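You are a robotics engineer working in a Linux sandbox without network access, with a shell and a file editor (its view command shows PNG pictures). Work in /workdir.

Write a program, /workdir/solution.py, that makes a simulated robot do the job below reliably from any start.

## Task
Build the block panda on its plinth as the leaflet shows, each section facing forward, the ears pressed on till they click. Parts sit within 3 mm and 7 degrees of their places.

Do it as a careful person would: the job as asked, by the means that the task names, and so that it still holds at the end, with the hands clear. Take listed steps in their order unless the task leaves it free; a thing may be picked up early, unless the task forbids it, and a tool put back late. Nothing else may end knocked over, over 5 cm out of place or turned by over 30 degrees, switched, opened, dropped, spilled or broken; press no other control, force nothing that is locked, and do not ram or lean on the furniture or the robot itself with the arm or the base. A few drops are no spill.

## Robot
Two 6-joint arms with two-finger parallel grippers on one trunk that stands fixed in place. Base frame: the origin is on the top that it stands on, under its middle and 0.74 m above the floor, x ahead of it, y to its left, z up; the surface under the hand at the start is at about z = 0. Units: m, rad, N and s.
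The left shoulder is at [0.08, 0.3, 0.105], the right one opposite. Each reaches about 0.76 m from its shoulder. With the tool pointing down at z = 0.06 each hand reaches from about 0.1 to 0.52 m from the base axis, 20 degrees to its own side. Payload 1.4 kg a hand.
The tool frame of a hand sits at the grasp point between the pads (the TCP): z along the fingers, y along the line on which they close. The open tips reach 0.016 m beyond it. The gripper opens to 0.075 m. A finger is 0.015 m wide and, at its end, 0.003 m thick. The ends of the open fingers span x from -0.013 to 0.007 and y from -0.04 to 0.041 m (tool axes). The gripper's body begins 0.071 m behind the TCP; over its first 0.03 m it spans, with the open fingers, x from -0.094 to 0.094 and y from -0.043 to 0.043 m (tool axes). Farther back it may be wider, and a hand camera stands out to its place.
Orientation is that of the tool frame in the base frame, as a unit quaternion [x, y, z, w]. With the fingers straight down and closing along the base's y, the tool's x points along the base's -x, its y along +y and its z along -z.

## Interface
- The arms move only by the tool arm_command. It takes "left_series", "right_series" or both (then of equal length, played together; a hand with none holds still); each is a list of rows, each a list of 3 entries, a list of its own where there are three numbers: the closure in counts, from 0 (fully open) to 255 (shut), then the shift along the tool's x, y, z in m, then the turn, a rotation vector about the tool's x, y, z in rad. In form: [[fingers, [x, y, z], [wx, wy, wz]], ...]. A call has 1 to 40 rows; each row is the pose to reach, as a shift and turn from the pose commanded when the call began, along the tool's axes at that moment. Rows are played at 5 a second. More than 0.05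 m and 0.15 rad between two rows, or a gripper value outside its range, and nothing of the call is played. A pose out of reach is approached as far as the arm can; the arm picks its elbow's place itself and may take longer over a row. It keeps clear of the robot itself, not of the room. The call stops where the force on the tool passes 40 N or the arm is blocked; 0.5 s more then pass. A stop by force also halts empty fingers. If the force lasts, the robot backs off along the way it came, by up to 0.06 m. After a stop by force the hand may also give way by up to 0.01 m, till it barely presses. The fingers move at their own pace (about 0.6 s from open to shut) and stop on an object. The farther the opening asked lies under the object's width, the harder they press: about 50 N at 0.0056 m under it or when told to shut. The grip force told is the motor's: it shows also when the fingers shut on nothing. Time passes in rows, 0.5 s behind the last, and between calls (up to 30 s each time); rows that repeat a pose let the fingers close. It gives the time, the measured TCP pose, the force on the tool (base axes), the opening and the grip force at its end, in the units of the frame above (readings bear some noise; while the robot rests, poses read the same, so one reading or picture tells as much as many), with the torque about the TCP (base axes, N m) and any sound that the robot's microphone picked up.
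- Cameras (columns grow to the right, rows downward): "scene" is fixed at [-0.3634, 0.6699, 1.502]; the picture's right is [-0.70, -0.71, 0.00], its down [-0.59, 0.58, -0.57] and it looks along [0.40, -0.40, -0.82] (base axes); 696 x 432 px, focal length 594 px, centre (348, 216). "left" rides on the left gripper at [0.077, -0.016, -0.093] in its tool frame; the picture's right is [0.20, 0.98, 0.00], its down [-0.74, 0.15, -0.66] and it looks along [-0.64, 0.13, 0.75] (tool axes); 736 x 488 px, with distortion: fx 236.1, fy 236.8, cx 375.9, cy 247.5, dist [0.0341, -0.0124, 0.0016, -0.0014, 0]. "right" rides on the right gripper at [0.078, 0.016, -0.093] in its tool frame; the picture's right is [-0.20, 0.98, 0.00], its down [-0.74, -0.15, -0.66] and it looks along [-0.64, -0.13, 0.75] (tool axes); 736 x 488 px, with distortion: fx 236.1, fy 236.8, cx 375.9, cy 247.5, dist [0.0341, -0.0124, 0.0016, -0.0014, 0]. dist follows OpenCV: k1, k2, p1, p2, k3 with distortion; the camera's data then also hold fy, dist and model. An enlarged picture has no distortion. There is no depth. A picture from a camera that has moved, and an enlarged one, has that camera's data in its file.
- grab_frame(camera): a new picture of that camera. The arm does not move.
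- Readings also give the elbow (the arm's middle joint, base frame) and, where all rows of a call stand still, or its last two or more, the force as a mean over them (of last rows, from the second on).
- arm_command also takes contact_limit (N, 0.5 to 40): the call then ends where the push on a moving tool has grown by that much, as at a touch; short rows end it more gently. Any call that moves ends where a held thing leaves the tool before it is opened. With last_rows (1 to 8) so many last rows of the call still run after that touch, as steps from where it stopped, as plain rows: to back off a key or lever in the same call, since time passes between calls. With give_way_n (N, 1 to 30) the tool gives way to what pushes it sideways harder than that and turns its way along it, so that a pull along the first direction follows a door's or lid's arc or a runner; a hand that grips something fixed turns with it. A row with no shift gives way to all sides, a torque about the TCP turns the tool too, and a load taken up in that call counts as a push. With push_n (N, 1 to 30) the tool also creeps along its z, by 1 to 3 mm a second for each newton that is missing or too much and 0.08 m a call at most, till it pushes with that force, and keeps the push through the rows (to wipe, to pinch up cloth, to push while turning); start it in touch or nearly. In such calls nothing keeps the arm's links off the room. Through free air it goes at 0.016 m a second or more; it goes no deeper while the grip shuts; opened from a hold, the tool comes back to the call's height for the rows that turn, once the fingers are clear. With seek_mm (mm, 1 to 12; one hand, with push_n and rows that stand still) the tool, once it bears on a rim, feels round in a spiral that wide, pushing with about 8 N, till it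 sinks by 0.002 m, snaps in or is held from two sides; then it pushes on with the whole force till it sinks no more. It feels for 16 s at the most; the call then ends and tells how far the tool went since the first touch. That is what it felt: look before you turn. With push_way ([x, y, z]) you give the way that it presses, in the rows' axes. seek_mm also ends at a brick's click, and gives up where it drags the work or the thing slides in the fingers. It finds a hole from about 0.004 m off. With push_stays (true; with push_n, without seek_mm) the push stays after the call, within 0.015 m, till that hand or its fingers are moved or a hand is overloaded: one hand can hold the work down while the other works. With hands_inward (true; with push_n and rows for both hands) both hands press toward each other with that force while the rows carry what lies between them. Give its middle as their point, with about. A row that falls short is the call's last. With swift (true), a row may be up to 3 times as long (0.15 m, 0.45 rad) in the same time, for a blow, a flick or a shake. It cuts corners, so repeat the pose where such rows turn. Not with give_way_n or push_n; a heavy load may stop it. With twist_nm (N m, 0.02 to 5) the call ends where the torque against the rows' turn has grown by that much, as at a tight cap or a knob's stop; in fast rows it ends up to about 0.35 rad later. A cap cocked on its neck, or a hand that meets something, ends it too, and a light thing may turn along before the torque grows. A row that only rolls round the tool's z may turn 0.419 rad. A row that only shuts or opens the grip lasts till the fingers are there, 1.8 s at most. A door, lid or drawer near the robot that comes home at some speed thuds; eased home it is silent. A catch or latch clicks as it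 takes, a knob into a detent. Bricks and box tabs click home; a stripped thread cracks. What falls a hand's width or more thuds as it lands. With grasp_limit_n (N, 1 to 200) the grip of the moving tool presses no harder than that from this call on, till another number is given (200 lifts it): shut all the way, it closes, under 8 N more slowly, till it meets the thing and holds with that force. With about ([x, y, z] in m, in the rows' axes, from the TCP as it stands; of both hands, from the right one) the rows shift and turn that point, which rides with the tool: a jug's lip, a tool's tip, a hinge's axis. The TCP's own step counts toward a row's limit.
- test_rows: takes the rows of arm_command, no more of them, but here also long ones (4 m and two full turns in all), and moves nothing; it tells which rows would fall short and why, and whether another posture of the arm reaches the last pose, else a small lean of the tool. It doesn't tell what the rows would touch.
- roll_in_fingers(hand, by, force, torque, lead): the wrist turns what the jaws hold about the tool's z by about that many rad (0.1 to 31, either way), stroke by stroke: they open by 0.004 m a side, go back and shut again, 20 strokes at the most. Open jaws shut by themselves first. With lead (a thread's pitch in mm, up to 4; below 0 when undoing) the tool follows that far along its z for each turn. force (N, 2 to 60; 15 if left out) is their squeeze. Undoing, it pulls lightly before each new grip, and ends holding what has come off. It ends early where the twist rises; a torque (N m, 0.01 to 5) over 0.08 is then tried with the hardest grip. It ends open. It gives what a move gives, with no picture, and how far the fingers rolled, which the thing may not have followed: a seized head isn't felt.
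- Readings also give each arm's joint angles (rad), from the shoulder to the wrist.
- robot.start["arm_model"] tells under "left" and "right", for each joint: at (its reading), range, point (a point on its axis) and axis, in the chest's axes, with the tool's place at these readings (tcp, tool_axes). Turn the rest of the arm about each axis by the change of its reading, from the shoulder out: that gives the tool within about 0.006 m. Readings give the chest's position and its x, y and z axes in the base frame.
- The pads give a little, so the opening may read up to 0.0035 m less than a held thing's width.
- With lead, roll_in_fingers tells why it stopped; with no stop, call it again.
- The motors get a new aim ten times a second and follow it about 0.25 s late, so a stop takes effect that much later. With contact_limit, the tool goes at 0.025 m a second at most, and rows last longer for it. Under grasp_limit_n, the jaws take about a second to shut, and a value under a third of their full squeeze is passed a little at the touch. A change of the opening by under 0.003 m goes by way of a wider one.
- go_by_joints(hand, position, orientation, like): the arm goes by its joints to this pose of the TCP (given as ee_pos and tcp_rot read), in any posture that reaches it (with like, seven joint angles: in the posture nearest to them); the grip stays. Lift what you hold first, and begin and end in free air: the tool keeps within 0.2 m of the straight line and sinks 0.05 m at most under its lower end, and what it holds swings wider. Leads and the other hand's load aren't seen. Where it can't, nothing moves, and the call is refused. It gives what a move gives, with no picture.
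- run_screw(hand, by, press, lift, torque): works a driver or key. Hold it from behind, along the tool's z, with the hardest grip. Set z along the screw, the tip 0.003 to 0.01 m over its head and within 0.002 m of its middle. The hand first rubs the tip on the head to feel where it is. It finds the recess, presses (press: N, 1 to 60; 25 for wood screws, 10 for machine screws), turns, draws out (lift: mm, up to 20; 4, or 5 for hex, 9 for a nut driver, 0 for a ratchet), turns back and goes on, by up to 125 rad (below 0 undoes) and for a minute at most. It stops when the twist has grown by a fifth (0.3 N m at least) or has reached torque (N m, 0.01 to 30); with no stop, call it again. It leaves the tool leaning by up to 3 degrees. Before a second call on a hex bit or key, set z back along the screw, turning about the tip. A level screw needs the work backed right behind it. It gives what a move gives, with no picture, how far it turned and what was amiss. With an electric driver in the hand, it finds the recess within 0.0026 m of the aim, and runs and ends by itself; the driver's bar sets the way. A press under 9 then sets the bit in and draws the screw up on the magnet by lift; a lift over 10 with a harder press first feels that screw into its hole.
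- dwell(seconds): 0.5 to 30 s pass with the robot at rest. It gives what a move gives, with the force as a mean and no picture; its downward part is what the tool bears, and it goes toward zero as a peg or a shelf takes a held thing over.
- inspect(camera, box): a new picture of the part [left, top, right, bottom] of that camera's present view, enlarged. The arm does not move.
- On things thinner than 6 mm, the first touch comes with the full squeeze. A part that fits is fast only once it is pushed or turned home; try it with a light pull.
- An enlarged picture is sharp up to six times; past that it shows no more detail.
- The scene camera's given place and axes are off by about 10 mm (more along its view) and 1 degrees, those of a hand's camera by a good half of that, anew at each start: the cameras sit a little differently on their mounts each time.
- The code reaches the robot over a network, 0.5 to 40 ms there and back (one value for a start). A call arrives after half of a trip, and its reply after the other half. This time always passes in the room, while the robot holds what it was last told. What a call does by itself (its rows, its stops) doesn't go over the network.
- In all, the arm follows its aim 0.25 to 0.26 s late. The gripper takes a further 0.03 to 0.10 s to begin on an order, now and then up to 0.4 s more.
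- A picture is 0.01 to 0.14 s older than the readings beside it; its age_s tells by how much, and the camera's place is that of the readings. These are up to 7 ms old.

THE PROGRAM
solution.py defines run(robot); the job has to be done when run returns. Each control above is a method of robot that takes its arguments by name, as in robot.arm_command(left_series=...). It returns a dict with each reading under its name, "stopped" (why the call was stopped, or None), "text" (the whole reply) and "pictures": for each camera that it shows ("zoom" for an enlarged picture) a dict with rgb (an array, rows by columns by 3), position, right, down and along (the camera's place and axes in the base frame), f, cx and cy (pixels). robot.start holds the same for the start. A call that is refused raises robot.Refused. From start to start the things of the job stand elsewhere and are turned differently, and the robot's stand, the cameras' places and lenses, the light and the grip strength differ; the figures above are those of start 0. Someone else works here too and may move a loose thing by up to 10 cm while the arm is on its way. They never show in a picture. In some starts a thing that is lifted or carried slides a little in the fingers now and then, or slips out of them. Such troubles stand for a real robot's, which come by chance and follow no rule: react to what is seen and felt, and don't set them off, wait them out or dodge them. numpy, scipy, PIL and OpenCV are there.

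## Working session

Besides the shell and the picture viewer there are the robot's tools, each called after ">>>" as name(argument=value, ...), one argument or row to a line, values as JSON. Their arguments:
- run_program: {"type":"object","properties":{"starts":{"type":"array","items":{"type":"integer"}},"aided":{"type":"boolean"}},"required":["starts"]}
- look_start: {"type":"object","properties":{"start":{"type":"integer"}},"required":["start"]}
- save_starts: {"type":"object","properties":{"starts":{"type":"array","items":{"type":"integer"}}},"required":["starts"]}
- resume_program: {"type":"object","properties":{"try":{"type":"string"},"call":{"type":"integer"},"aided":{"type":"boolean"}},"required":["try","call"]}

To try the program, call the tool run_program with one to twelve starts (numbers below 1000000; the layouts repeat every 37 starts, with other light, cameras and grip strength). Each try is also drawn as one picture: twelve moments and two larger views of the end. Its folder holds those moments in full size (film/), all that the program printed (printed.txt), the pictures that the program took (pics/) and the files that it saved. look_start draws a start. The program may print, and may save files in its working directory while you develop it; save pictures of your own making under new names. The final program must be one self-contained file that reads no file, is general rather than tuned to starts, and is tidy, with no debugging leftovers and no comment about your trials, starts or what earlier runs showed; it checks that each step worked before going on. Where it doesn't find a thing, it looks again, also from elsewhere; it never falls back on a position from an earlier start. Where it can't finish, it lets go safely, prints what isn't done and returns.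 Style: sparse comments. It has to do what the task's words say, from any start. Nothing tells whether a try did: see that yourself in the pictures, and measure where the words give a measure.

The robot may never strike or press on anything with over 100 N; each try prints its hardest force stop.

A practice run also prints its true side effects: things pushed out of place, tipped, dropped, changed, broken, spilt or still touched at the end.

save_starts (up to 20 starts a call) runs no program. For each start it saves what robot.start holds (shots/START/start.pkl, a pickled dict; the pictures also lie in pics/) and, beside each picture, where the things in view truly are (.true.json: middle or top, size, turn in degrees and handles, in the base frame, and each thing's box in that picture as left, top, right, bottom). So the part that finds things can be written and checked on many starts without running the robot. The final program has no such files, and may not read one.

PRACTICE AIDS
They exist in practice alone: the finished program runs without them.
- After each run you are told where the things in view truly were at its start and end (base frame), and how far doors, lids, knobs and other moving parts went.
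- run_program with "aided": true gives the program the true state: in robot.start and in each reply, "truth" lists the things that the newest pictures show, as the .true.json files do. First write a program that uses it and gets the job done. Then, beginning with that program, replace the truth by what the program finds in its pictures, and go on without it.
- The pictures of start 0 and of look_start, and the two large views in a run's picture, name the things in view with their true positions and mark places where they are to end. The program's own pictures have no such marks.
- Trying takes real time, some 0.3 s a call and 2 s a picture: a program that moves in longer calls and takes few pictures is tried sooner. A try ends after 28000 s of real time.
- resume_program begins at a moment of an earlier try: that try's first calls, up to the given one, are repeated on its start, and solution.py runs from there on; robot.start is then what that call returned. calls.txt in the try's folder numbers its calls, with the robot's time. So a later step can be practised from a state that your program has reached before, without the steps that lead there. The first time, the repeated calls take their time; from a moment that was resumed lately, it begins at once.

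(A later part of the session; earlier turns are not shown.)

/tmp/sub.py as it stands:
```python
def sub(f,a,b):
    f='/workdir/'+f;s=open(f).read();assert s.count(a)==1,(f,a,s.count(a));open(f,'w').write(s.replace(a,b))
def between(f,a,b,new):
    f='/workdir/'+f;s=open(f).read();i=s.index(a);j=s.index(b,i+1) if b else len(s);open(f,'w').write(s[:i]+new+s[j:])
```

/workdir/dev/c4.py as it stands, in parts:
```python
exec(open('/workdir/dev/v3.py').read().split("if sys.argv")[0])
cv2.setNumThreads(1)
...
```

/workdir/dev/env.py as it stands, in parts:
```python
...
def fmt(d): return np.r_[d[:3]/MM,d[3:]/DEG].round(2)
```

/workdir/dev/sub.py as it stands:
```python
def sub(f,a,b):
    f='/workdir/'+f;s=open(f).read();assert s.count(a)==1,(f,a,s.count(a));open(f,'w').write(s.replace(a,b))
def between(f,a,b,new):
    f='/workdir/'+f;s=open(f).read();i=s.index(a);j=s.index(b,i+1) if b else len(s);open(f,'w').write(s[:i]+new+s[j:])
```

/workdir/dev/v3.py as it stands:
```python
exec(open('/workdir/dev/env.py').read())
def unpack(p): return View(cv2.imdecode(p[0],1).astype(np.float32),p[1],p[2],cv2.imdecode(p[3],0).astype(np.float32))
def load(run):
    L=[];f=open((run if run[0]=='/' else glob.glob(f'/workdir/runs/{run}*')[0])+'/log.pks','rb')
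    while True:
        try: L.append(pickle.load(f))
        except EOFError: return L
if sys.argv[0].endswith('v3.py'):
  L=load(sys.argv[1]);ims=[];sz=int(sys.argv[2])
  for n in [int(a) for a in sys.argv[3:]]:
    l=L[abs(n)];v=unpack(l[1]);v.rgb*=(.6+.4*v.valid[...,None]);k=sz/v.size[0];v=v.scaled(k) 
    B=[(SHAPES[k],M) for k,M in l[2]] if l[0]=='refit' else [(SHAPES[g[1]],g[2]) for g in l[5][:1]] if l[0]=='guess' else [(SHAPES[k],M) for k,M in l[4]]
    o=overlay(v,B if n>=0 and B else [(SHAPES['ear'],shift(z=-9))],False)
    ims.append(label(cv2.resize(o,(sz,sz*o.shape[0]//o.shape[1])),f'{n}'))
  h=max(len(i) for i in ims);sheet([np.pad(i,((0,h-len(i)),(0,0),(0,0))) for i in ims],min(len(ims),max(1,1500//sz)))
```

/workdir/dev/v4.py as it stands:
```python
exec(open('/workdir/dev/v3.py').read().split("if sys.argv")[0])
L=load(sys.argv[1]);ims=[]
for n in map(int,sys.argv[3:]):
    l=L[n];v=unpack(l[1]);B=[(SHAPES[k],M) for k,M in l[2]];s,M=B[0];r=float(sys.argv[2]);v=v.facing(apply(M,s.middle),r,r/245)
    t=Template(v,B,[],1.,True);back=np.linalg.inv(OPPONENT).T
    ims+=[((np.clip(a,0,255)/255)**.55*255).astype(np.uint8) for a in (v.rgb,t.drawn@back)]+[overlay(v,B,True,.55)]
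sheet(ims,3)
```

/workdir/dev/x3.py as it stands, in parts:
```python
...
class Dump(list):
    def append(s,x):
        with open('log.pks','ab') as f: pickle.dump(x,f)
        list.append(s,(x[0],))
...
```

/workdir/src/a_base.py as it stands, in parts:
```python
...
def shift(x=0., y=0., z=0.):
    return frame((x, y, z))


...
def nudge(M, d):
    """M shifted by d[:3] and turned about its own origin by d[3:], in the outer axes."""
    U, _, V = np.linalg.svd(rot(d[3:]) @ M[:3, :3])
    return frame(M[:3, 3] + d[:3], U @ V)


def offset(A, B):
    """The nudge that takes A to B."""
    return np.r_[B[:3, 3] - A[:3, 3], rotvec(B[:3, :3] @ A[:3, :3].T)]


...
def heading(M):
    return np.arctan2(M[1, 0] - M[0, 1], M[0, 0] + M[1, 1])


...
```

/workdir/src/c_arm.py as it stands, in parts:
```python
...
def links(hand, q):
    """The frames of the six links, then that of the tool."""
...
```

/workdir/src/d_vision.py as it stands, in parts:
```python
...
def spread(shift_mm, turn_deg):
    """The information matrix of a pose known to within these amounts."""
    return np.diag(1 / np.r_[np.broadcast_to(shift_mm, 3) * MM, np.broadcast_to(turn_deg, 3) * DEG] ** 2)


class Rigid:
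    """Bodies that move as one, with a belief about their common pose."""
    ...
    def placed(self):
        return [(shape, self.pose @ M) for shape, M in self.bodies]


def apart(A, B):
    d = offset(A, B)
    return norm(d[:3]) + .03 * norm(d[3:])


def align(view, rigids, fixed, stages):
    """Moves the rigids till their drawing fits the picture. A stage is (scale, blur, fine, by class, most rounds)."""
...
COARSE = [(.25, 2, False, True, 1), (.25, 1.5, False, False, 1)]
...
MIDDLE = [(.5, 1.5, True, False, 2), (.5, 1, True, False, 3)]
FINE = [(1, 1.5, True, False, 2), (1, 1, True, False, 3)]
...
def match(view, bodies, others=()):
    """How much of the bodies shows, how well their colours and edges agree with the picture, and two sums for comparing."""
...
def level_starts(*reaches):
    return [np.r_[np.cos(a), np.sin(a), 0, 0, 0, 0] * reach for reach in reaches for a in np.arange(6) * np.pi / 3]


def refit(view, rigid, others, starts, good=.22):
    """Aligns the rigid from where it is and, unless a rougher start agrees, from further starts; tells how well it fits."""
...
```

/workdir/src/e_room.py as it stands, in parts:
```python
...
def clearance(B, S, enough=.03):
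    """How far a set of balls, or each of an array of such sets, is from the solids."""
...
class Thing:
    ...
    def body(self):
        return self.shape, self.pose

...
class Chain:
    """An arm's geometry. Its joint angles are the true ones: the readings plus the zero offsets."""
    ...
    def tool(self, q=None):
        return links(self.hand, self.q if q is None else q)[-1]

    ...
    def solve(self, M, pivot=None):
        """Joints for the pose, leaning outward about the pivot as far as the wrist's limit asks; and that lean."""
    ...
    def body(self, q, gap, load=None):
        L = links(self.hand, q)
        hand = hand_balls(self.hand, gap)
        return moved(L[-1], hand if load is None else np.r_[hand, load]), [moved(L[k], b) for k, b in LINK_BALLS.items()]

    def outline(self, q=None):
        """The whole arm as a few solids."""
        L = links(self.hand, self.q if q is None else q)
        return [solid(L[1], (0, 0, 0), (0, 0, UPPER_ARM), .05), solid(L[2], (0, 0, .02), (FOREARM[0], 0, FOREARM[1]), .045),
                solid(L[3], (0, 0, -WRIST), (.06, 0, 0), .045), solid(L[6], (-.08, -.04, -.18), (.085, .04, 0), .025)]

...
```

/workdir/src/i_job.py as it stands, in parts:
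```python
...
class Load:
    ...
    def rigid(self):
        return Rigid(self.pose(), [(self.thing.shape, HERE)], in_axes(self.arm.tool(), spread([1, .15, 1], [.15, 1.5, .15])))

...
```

```bash
cd /workdir; cat > /tmp/e.py <<'EOF'
exec(open('/workdir/dev/sub.py').read())
between('src/d_vision.py','COARSE = [','MIDDLE = [','''COARSE = [(.25, 2, False, True, 1), (.25, 1.5, False, False, 1)]
ROUGH = [(.25, 1, False, False, 3)]
''')
between('src/d_vision.py','def refit(',None,'''def refit(view, rigid, others, starts, good=.25):
    """Aligns the rigid in two ways and, unless they agree on a good fit, from further starts; tells how well it fits."""
    fits, reached, still = [], [], np.zeros(6)
    for n, (d, stages) in enumerate([(still, []), (still, COARSE + ROUGH), *[(d, ROUGH) for d in starts]]):
        trial = Rigid(rigid.expected, rigid.bodies, rigid.belief)
        trial.pose = nudge(rigid.pose, d)
        align(view, [trial], others, stages + MIDDLE)
        if all(apart(trial.pose, pose) > 1 * MM for pose in reached):
            reached.append(trial.pose)
            align(view, [trial], others, FINE)
            m, way = match(view, trial.placed(), others), offset(rigid.expected, trial.pose)
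            fits.append((m.misfit + 60 * np.sqrt(way @ rigid.belief @ way), m, trial.pose, trial.seen))
        if n == 1 and all(apart(pose, fits[0][2]) < 1.5 * MM for *_, pose, _ in fits) and fits[0][1].edges > good:
            break
    _, m, rigid.pose, rigid.seen = min(fits, key=lambda f: f[0])
    return m
''')
EOF
python /tmp/e.py
cat > dev/c5.py <<'EOF'
exec(open('/workdir/dev/v3.py').read().split("if sys.argv")[0])
import re
cv2.setNumThreads(1)
run=sys.argv[1];L=load(run);T=open(glob.glob(f'/workdir/runs/{run}*')[0]+'/detail.txt').read().split('\n')
seen=collections.Counter()
for i,l in enumerate(T):
    if l.startswith('STATE'): n=int(l.split()[4])
    if l.startswith(' see') and 'refit' in T[i-1] and 'refit' in T[i-2]:
        a,b=int(T[i-2].split()[1]),int(T[i-1].split()[1]);phase='down' if "': 12" in T[i-3] else 'free' if 'contact' not in T[i-3] and 'play' in T[i-3] else None
        if not phase or a>599: continue
        seen[n,phase]+=1
        if seen[n,phase]>2: continue
        A,B=L[a],L[b];v=unpack(A[1]);t=time.time()
        kind=B[2][0][0];bodies=[(SHAPES[k],inv(A[5])@M) for k,M in A[2][:A[3]]];others=[(SHAPES[k],M) for k,M in A[2][A[3]:]]
        s=Rigid(A[4],bodies,A[6]);m=refit(v,s,others,level_starts(4*MM),.18);t1=time.time()-t
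        p=Rigid(B[5],[(SHAPES[kind],HERE)],spread(3,2));m2=refit(v,p,s.placed()+others[1:],level_starts(4*MM))
        print(kind,phase,'%.1f %.1f'%(t1,time.time()-t-t1),'e %.2f %.2f'%(m.edges,m2.edges),fmt(offset(HERE,inv(s.pose)@p.pose)).round(1),'old',l[l.index('['):l.index(']')+1],flush=True)
EOF
python dev/c5.py 015_start1 > /tmp/o1 & python dev/c5.py 015_start0 > /tmp/o0; wait; cat /tmp/o1 /tmp/o0
```

```text
hip down 1.8 0.8 e 0.13 0.33 [ 0.2  0.   1.   0.2 -0.8 -0.5] old [ 0.4  0.2  1.1  0.3 -0.7 -0.5]
hip free 1.5 0.9 e 0.16 0.37 [-0.3  0.   0.6 -0.  -0.2 -0.5] old [-0.2 -0.   1.   0.2 -0.6 -0.6]
belly down 0.8 0.9 e 0.21 0.32 [-0.3 -0.3  0.8  0.2 -0.2  0.1] old [-0.7 -0.2  1.2  0.3 -0.2  0.3]
belly free 1.5 0.9 e 0.16 0.35 [-0.4 -0.3  0.2 -0.   0.4 -0. ] old [-0.8 -0.1 -0.1 -0.4  0.5  0.2]
arm down 0.8 1.0 e 0.28 0.38 [-0.2  0.1  2.1  0.1 -2.   0.8] old [ 0.  -0.2  1.8 -0.1 -1.1  0.1]
arm free 0.8 1.0 e 0.25 0.33 [-0.6  0.3  2.6 -0.2 -0.8  0.4] old [-1.1  0.3  3.4  0.2 -0.6  0. ]
arm down 0.8 1.1 e 0.29 0.35 [-0.9  0.3  2.6 -0.1 -2.1  0.7] old [-0.4 -0.3  2.1 -0.3 -1.2  0. ]
arm free 0.9 0.9 e 0.25 0.34 [-0.9  0.4  2.6 -0.2 -0.9  0.9] old [-1.4  0.5  3.6  0.1 -0.8  0.6]
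arm down 0.7 1.0 e 0.20 0.41 [ 0.2 -0.3  0.8  0.4 -3.1  0. ] old [-0.3  0.   0.8  0.6 -1.7  0.1]
arm free 0.7 1.0 e 0.22 0.31 [-0.3  0.1  1.3  0.  -4.  -1.2] old [ 0.5 -0.   0.8 -0.  -2.6 -0.8]
leg down 2.4 1.3 e 0.15 0.27 [-0.7 -2.   2.1 -1.3  0.6 -0. ] old [-0.6 -0.2  0.7 -0.6 -0.   0.1]
leg free 1.6 3.1 e 0.18 0.22 [-0.2 -2.   2.  -1.3  0.5 -0.1] old [-0.2 -2.5  2.4 -1.5  0.6 -0.1]
leg down 3.4 3.0 e 0.16 0.21 [-1.3 -3.1  4.1 -4.4  0.7 -0.9] old [-1.3 -3.3  5.  -3.5  0.3 -0.7]
leg free 1.9 2.9 e 0.18 0.23 [-0.7 -1.8  1.5 -1.6  0.5  0.2] old [-0.8 -2.1  2.  -1.5  0.6  0. ]
leg down 3.2 1.3 e 0.16 0.32 [-0.4 -1.   1.2 -0.7  0.  -0.1] old [ 0.2 -1.   1.4 -0.9 -0.  -0.1]
leg free 2.3 1.5 e 0.18 0.28 [-0.6 -1.   0.9 -0.9  0.1 -0. ] old [ 0.1 -1.1  1.2 -1.3 -0.2  0.3]
foot down 1.1 1.4 e 0.18 0.47 [ 1.   0.3  0.4 -0.3  0.  -0.7] old [ 0.6  1.  -0.5 -0.   0.1 -0.3]
foot free 1.0 1.3 e 0.21 0.44 [ 0.8  0.4  0.5 -1.4 -0.3  0.1] old [ 0.9  0.6  0.9 -1.4  0.   0.4]
foot down 2.2 2.9 e 0.16 0.24 [ 1.4  1.1  1.6 -0.9 -1.3  0.5] old [ 0.1 -0.4 -0.2 -0.7  0.4 -0.1]
foot free 1.1 1.4 e 0.18 0.31 [ 0.5 -0.8 -0.5  0.4  0.7 -0.1] old [ 0.5 -0.1  0.4 -0.2  0.4  0.2]
shoulder down 1.3 2.6 e 0.30 0.22 [ 0.  -0.4  0.4  0.  -0.2 -0.2] old [-0.3 -0.2  0.6  0.  -0.5 -0. ]
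shoulder free 1.0 0.9 e 0.29 0.29 [-0.3 -0.   0.4  0.2  0.2  0.4] old [-0.5 -0.2  0.4  0.1  0.   0. ]
scarf down 0.9 1.0 e 0.23 0.35 [-0.4  0.1  0.7 -0.4 -0.6  0.4] old [-0.3 -0.   1.1  0.  -0.4  0.1]
scarf free 0.9 1.1 e 0.24 0.37 [-0.4 -0.2  0.1 -0.2  0.1  0.4] old [-0.  -0.1  0.3 -0.1  0.2  0.2]
snout down 1.3 1.2 e 0.26 0.30 [ 0.5  0.3  1.4  0.3 -0.2  0.1] old [ 0.8 -0.1 -0.1  0.  -0.7  0.1]
snout free 0.9 1.0 e 0.28 0.34 [ 0.4  0.3  0.8  0.3 -0.2  0.1] old [ 0.7 -0.1  0.7  0.3 -1.   0.1]
eyes down 1.1 1.1 e 0.23 0.27 [ 0.2  0.1  0.6 -0.1 -0.3  0.1] old [-0.2  0.2  0.9  0.3 -0.8  0.2]
eyes free 1.3 1.3 e 0.30 0.37 [-0.1  0.1  0.5  0.4 -0.5  0.2] old [-0.1  0.1  0.5  0.4 -1.7  0.2]
head down 0.9 1.0 e 0.32 0.25 [ 0.2  0.7  0.2  0.3 -0.4  0.2] old [-0.   0.5  0.5  0.4 -0.8  0. ]
head free 1.2 0.7 e 0.33 0.31 [ 0.4  0.5 -0.   0.3 -0.5  0.2] old [-0.4 -0.6 -0.1  0.7 -1.1  0.8]
ear down 1.2 1.8 e 0.26 0.41 [-0.5  0.4  0.9  0.4 -0.3  0.1] old [ 0.6  0.  -0.8  0.2 -0.4  0.3]
hip down 0.9 0.6 e 0.26 0.34 [-0.2  0.5  0.7 -0.3 -0.2  0. ] old [-0.   0.8  0.7 -0.4 -0.3  0. ]
hip free 0.6 0.8 e 0.27 0.45 [ 0.2  0.4  0.6 -0.1 -0.4 -0.1] old [ 0.2  0.5  0.7 -0.2 -0.4 -0.1]
belly down 0.7 0.9 e 0.26 0.31 [-0.1 -0.3  0.6  0.2  0.  -0. ] old [-0.4 -0.3  0.9  0.2 -0.2  0.1]
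belly free 0.8 1.0 e 0.27 0.38 [-0.1 -0.4  0.4 -0.1 -0.2  0.1] old [-0.6 -0.3  0.6  0.1 -0.1  0. ]
arm down 0.8 1.1 e 0.35 0.26 [-0.3  0.6  2.   0.3 -0.2  1. ] old [-0.5  0.4  2.2  0.2 -0.1  0. ]
arm free 0.7 1.0 e 0.30 0.32 [-1.3  0.8  3.1  0.  -1.   2.6] old [-1.5  0.9  3.4  0.1 -0.9  1.9]
arm down 0.7 1.3 e 0.34 0.43 [-0.1  1.   1.8  2.  -0.8  3.1] old [-0.4  0.5  2.  -0.  -0.2 -0.3]
arm free 0.9 1.1 e 0.29 0.43 [-0.5  0.4  1.7  0.2 -0.3  2. ] old [-1.1  0.6  2.7  0.2 -0.4  1.7]
arm down 0.6 1.0 e 0.28 0.49 [-1.2 -0.8 -0.3 -0.6  0.1  0. ] old [-1.  -0.4  0.  -0.3  0.2  0.1]
arm free 0.8 1.1 e 0.31 0.48 [-0.2 -1.2 -0.5 -1.1 -1.1 -0.6] old [-0.5 -1.1 -0.  -1.2  0.1 -0.5]
```

```bash
cd /workdir; python dev/v4.py 015_start1 .05 99 97
```

```text
(no output)
```

View /workdir/m.png

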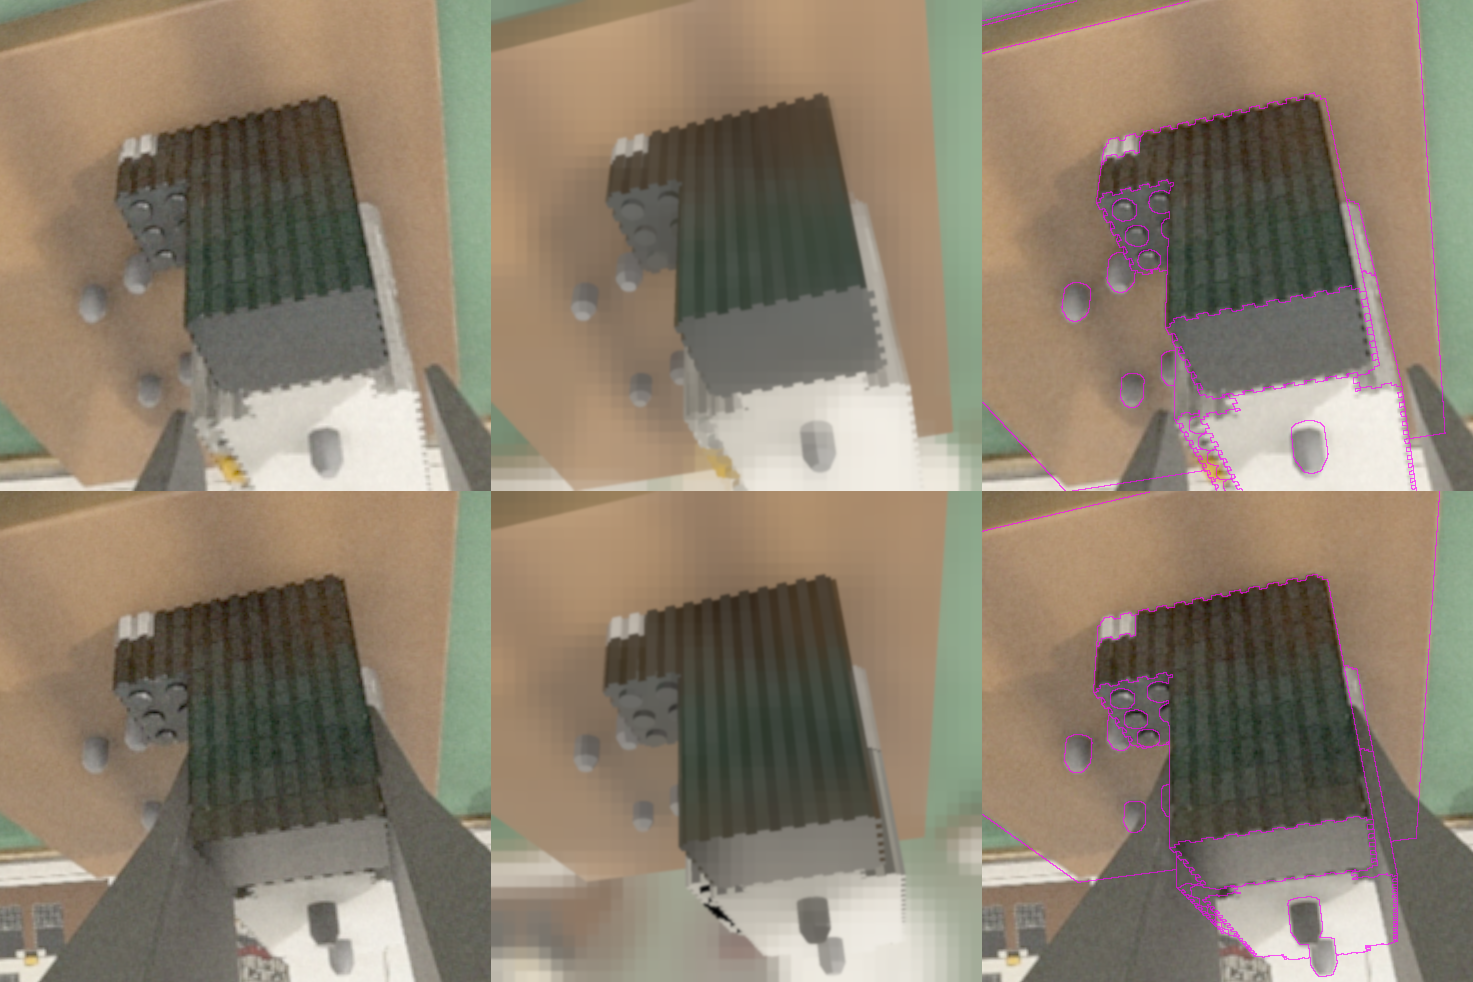

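```bash
cd /workdir; sed -n 1271,1345p runs/015_start1/detail.txt | cut -c1-190
```

```text
PLAN 1.9s ('scarf', 'left', False, 0, 40, 'tilt', 24, 24)
  play l 24  err [-0.2  0.5 -0.7  0.5 -0.1  0.1] F [-2.  8. -0.] gap 49.7  
travel 6.2s left [ 0.13 -0.2   0.06] [-0.2  0.5 -0.7  0.5 -0.1  0.1]
  refit 524 0.4s scarf [1.04 1.   0.36] [-1.4 -2.8  1.6 -0.   0.6 -0.4]
  play l 2 {'contact_limit': 20} err [-0.1  1.4  1.5  0.2  0.1  0.2] F [ 2. -1.  4.] gap 49.7  
  play l 6 {'contact_limit': 14} err [ 2.   3.7 15.3  0.5  0.1  0. ] F [2. 3. 6.] gap 49.3  {'left hand out of reach, approached as far as the arm can': "row 4 (row 4: the arm would meet the
  play l 4 {'contact_limit': 14} err [ 2.   3.7 15.3  0.5  0.1  0. ] F [3. 3. 8.] gap 49.3  {'left hand out of reach, approached as far as the arm can': "row 1 (row 1: the arm would meet the
  play l 4 {'contact_limit': 14} err [ 2.   3.7 15.3  0.5  0.1  0. ] F [3. 4. 8.] gap 49.3  {'left hand out of reach, approached as far as the arm can': "row 1 (row 1: the arm would meet the
TROUBLE the fingers do not get round the scarf
  play l 4  err [-0.6 -4.2 -6.6 -0.7 -0.4 -0.3] F [-1.  1. -1.] gap 49.7  
  play l 14  err [-1.3  0.8 -1.1 -0.3  0.7  0.2] F [-0.  1. -1.] gap 74.5  
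travel 2.3s left [ 0.37 -0.08  0.17] [-1.3  0.8 -1.1 -0.3  0.7  0.2]
  refit 525 1.7s plinth [0.98 0.97 0.33] [-5.2 -1.2 -0.3  0.3 -0.4 -0.4]
STATE call 792 built 10 t 1155 1078
PLAN 1.9s ('scarf', 'left', False, 0, 48, 'tilt', 19, 18)
  play l 14  err [ 1.5  0.  -0.1  0.1 -0.6 -0.2] F [0. 1. 1.] gap 56.7  
travel 3.4s left [ 0.14 -0.18  0.06] [ 1.5  0.  -0.1  0.1 -0.6 -0.2]
  refit 528 0.2s scarf [1.04 1.   0.36] [ 2.   0.8 -0.3  0.1 -0.1  0.4]
  play l 2 {'contact_limit': 20} err [-0.4  1.4 -1.7  0.1 -0.1 -0. ] F [ 2. -6.  1.] gap 56.7  
  play l 6 {'contact_limit': 14} err [ 0.1 -1.7  1.8 -0.1 -0.2  0.1] F [ 1. -5.  2.] gap 56.7  
  play l 2 {'contact_limit': 14} err [-0.2  0.5 -1.6  0.2  0.5  0.2] F [-0. -3.  0.] gap 56.7  
  play l 2 {'contact_limit': 14} err [-0.4 -0.2 -0.6 -0.   0.2  0.1] F [ 0. -2. -0.] gap 56.7  
  play l 3  err [ 0.6 -0.4  0.8  0.  -0.2  0. ] F [-0.  2. -0.] gap 47.3  
  play l 4  err [ 1.5  0.8 -7.1  0.6 -0.9  0.1] F [ -1.  -1. -11.] gap 47.3  
  refit 529 0.1s scarf [0.97 1.   0.25] [-0.2  0.3 -0.9  5.1 -1.5  0.1]
 grip [ 0.81  0.24 -0.19 -0.42  5.61  0.12]
  play l 10  err [-0.5  0.8  5.4 -0.5  0.5 -0.3] F [ 1. -4. -0.] gap 47.3  
travel 2.9s left [ 0.09 -0.1   0.05] [-0.5  0.8  5.4 -0.5  0.5 -0.3]
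  play l 3 {'contact_limit': 20} err [-0.9 -0.   2.2 -0.4  0.4 -0.3] F [ 0. -1.  1.] gap 47.3  
  play l 6 {'contact_limit': 8} err [-1.2 -8.4 10.8 -2.1  0.9 -0.3] F [-0. -1.  0.] gap 47.3 STOP stopped in row 5 (left hand): the force on the tool changed by as much {'stopped in row 5 (l
  play l 3  err [-0.6  2.1 -0.   0.9 -0.1 -0. ] F [-1.  1. -1.] gap 58.1  
  play l 5  err [ 1.1  1.  -1.8  0.2 -0.1  0. ] F [ 0. -2. -1.] gap 58.1  
  refit 530 0.2s scarf [1.04 1.   0.29] [-0.3 -0.5 -5.8  1.4 -0.4  0.4]
STATE call 808 built 10 t 1179 1078
PLAN 0.1s ('scarf', 'right', True, 0, 40, 'tilt', 11, 13)
  play l 28  err [ 1.   0.  -0.6 -0.2  0.  -0.4] F [ 0.  0. -3.] gap 58.1  
travel 4.7s left [0.22 0.43 0.25] [ 1.   0.  -0.6 -0.2  0.  -0.4]
  play r 22  err [ 0.4 -0.5  0.   0.1 -0.1 -0.4] F [-1. -0.  1.] gap 49.3  
travel 7.8s right [ 0.07 -0.14  0.06] [ 0.4 -0.5  0.   0.1 -0.1 -0.4]
  refit 532 0.4s scarf [1.03 1.   0.43] [-0.   0.6 -0.2  0.4  0.4  0. ]
  play r 2 {'contact_limit': 20} err [ 0.2  0.9  0.1 -0.  -0.2  0.6] F [ 1. -1. -1.] gap 49.3  
  play r 6 {'contact_limit': 14} err [-0.6 -1.   0.1 -0.2 -0.1 -0. ] F [ 0. -1.  1.] gap 49.3  
  play r 3  err [ 0.2  0.4 -0.6 -0.   0.1 -0.1] F [1. 0. 1.] gap 39.2  
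  play r 4  err [ 0.5 -0.2 -0.9  0.  -0.   0.1] F [ 0.  1. -2.] gap 39.2  
  refit 533 0.5s scarf [0.96 1.   0.34] [ 0.3 -0.3  0.6  0.  -0.2 -0.5]
 grip [-1.35 -0.25 -0.3  -0.   -0.32  0.11]
  play r 16  err [ 0.7 -1.3  0.1  0.1  0.2 -0.1] F [-5. -4. -3.] gap 39.2  
travel 4.6s right [ 0.39 -0.09  0.15] [ 0.7 -1.3  0.1  0.1  0.2 -0.1]
  refit 534 0.3s plinth [0.87 0.98 0.34] [ 1.1 -0.4 -1.7 -0.1  0.2  0.1]
  refit 535 0.3s scarf [0.98 1.   0.36] [-0.2 -0.  -0.1 -0.   0.3 -0. ]
 see 2.1s scarf [-1.6 -0.8 25.6  0.1  0.3 -0.2] own [ 0.6 -0.   0.1  0.1]
  play r 3 {'contact_limit': 20} err [-1.   0.6 -0.4 -0.   0.1 -0. ] F [2. 2. 0.] gap 39.2  
  play r 2 {'contact_limit': 20} err [ 0.6 -0.2 -0.1  0.   0.  -0.3] F [-2. -1. -2.] gap 39.2  
  refit 536 0.4s plinth [0.87 0.99 0.34] [ 0.7 -0.2  0.1  0.1  0.  -0. ]
  refit 537 0.2s scarf [0.98 1.   0.38] [ 0.   0.  -0.2 -0.   0.2 -0. ]
 see 2.0s scarf [-0.2  0.  12.2 -0.   0.  -0.2] own [ 0.6 -0.   0.2  0.2]
  play r 7 {'contact_limit': 12} err [-1.  -0.1  3.5  0.2 -0.2  0.2] F [2. 3. 9.] gap 39.2  
  refit 538 0.3s plinth [0.86 0.99 0.36] [ 0.3 -0.1 -0.6  0.   0.2 -0. ]
  refit 539 0.3s scarf [0.98 1.   0.36] [ 0.2  0.  -0.2 -0.   0.3 -0. ]
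 see 2.0s scarf [-0.3 -0.   1.1  0.  -0.4  0.1] own [-0.1 -0.   0.1  0.3]
  play r 3  err [-0.2 -0.1  0.2  0.  -0.   0. ] F [ 1. -0. -0.] gap 50.0  
  play r 4  err [ 0.4  0.2 -3.6 -0.2  0.3  0. ] F [-3. -2. -1.] gap 50.0  
  refit 540 0.3s plinth [0.84 0.99 0.39] [-0.3  0.1  0.2 -0.   0.1  0. ]
  refit 541 0.3s scarf [1.04 1.   0.42] [ 0.2 -0.2 -0.7 -0.4  0.4 -0.1]
 see 1.9s scarf [-0.  -0.1  0.3 -0.1  0.2  0.2] own [-0.2 -0.1  0.   0.2]
STATE call 828 built 11 t 1186 1212
PLAN 0.2s ('snout', 'left', True, 0, 56, 'tilt', 48, 48)
  play r 15  err [-0.1 -0.6 -0.9  0.3 -0.1 -0.2] F [1. 1. 0.] gap 50.0  
travel 2.8s right [ 0.22 -0.43  0.25] [-0.1 -0.6 -0.9  0.3 -0.1 -0.2]
  play l 24  err [ 0.7  1.   2.3 -0.  -0.2 -0. ] F [-3.  0.  1.] gap 65.1  
travel 6.5s left [0.48 0.06 0.07] [ 0.7  1.   2.3 -0.  -0.2 -0. ]
 guess 543 1.0s  [ 0.48 -0.16] [('snout', -35572, [0.93, 0.85, -0.22]), ('head', -37230, [0.88, 0.84, -0.2])]
 guess 544 1.6s tipped [ 0.48 -0.16] [('eyes', -34820, [0.92, 0.9, -0.24]), ('snout', -39480, [0.92, 0.79, -0.22])]
  refit 545 0.7s snout [1.03 0.99 0.29] [-2.  -4.4  0.9 -1.2  0.8  0.1]
  play l 2 {'contact_limit': 20} err [-0.5 -0.4 -0.7  0.5  0.1 -0.3] F [-3.  1. -1.] gap 65.1  
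```

```bash
cd /workdir; grep -h "would meet\|out of reach" runs/01[3-5]*/detail.txt | sed 's/.*{.\(left\|right\) hand out/\1/' | cut -c1-330 | sort | uniq -c | head; python - <<'EOF'
exec(open('/workdir/dev/env.py').read())
st=pickle.load(open('/workdir/runs/015_start1/state792.pkl','rb'))
print([(k,p[:3,3].round(3),round(heading(p)/DEG)) for k,p,s,l,n in st['things'] if k=='scarf'],[(a[0]/DEG).round(1) for a in st['arms']])
for q in [PARKED]:
    for M in links('right',q): print(M[:3,3].round(3))
EOF
sed -n '780,812p' runs/015_start1/calls.txt | cut -c1-160; ls runs/015_start1/film
```

```text
      2 left of reach, approached as far as the arm can': "row 1 (row 1: the arm would meet the robot's body; short by 0.005 m and 0.0 rad)"}
      1 left of reach, approached as far as the arm can': "row 4 (row 4: the arm would meet the robot's body; short by 0.008 m and 0.0 rad)"}
[('scarf', array([ 0.126, -0.197,  0.001]), 61)] [array([ 0.8, -0.7,  0.8, -3.1,  0.5,  0.8]), array([-1.5,  0.3, -0.3, -0.5, -1.9, -1.6])]
[ 0.06 -0.3   0.  ]
[ 0.075 -0.313  0.105]
[-0.083 -0.18   0.269]
[ 0.075 -0.313  0.414]
[ 0.124 -0.354  0.377]
[ 0.124 -0.354  0.377]
[ 0.217 -0.432  0.255]
780 1136.9 s arm_command
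781 1136.9 s inspect
782 1145.1 s arm_command
783 1145.1 s grab_frame
784 1145.5 s inspect
785 1147.0 s arm_command
786 1148.4 s arm_command
787 1149.1 s arm_command
788 1149.8 s arm_command
789 1151.2 s arm_command
790 1154.6 s arm_command
791 1154.6 s grab_frame
792 1156.5 s grab_frame
793 1161.9 s arm_command
794 1161.9 s grab_frame
795 1162.3 s inspect
796 1163.7 s arm_command
797 1165.4 s arm_command
798 1166.3 s arm_command
799 1167.2 s arm_command
800 1168.5 s arm_command
801 1169.9 s arm_command
802 1169.9 s inspect
803 1172.7 s arm_command
804 1174.2 s arm_command
805 1175.8 s arm_command
806 1177.1 s arm_command
807 1178.6 s arm_command
808 1178.6 s inspect
809 1184.9 s arm_command
810 1186.0 s arm_command
811 1191.0 s arm_command
812 1191.0 s grab_frame
00_0s.png
01_48s.png
02_98s.png
03_174s.png
04_273s.png
05_421s.png
06_580s.png
07_757s.png
08_937s.png
09_1155s.png
10_1424s.png
11_1684s.png
```

```bash
cd /workdir; python - <<'EOF'
exec(open('/workdir/dev/v3.py').read().split("if sys.argv")[0])
L=load('015_start1');st=pickle.load(open('/workdir/runs/015_start1/state792.pkl','rb'))
A=Chain('left');B=Chain('right');A.offsets=st['arms'][0][0]
for n in (523,527):
    l=L[n];print(l[0],l[2]);q=l[3]+A.offsets;T=A.tool(q);print(T.round(2),(q/DEG).round())
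    for dz in (0,-.03):
        q2=A.solve(shift(z=dz)@T)[0];hand,ls=A.body(q2,.05)
        for name,S in (('base',STAND[1:2]),('pole',STAND[2:3]),('mounts',STAND[3:]),('other',B.outline(PARKED))):
            print(dz,name,[round(float(clearance(b,np.array(S),.2))/MM) for b in [hand]+ls])
    print([M[:3,3].round(3) for M in links('left',q)])
print(L[530][0],L[530][5].round(3))
EOF
```

```text
frame left
[[ 0.43  0.88 -0.19  0.13]
 [ 0.81 -0.47 -0.35 -0.2 ]
 [-0.4  -0.01 -0.92  0.06]
 [ 0.    0.    0.    1.  ]] [ 80.  44.  59.  58.  76. -35.]
0 base [121, 152, 170, 181]
0 pole [141, 66, 39, 141]
0 mounts [26, -74, 164, 90]
0 other [-1, 200, 64, 3]
-0.03 base [114, 151, 169, 164]
-0.03 pole [141, 66, 39, 141]
-0.03 mounts [6, -74, 142, 68]
-0.03 other [5, 200, 62, 12]
[array([0.06, 0.3 , 0.  ]), array([0.063, 0.28 , 0.105]), array([0.094, 0.099, 0.295]), array([ 0.135, -0.15 ,  0.296]), array([ 0.139, -0.173,  0.227]), array([ 0.139, -0.173,  0.227]), array([ 0.126, -0.195,  0.056])]
frame left
[[ 0.46  0.88 -0.15  0.14]
 [ 0.83 -0.48 -0.27 -0.18]
 [-0.31  0.   -0.95  0.06]
 [ 0.    0.    0.    1.  ]] [ 80.  46.  55.  65.  79. -38.]
0 base [125, 149, 165, 186]
0 pole [141, 65, 43, 147]
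0 mounts [33, -74, 167, 93]
0 other [13, 200, 64, 7]
-0.03 base [118, 149, 164, 168]
-0.03 pole [141, 65, 43, 147]
-0.03 mounts [23, -74, 145, 71]
-0.03 other [16, 200, 61, 15]
[array([0.06, 0.3 , 0.  ]), array([0.064, 0.28 , 0.105]), array([0.097, 0.094, 0.289]), array([ 0.143, -0.154,  0.302]), array([ 0.146, -0.172,  0.231]), array([ 0.146, -0.172,  0.231]), array([ 0.141, -0.181,  0.058])]
refit [[ 0.498 -0.867  0.009  0.075]
 [ 0.867  0.498  0.013 -0.128]
 [-0.016  0.001  1.     0.001]
 [ 0.     0.     0.     1.   ]]
```

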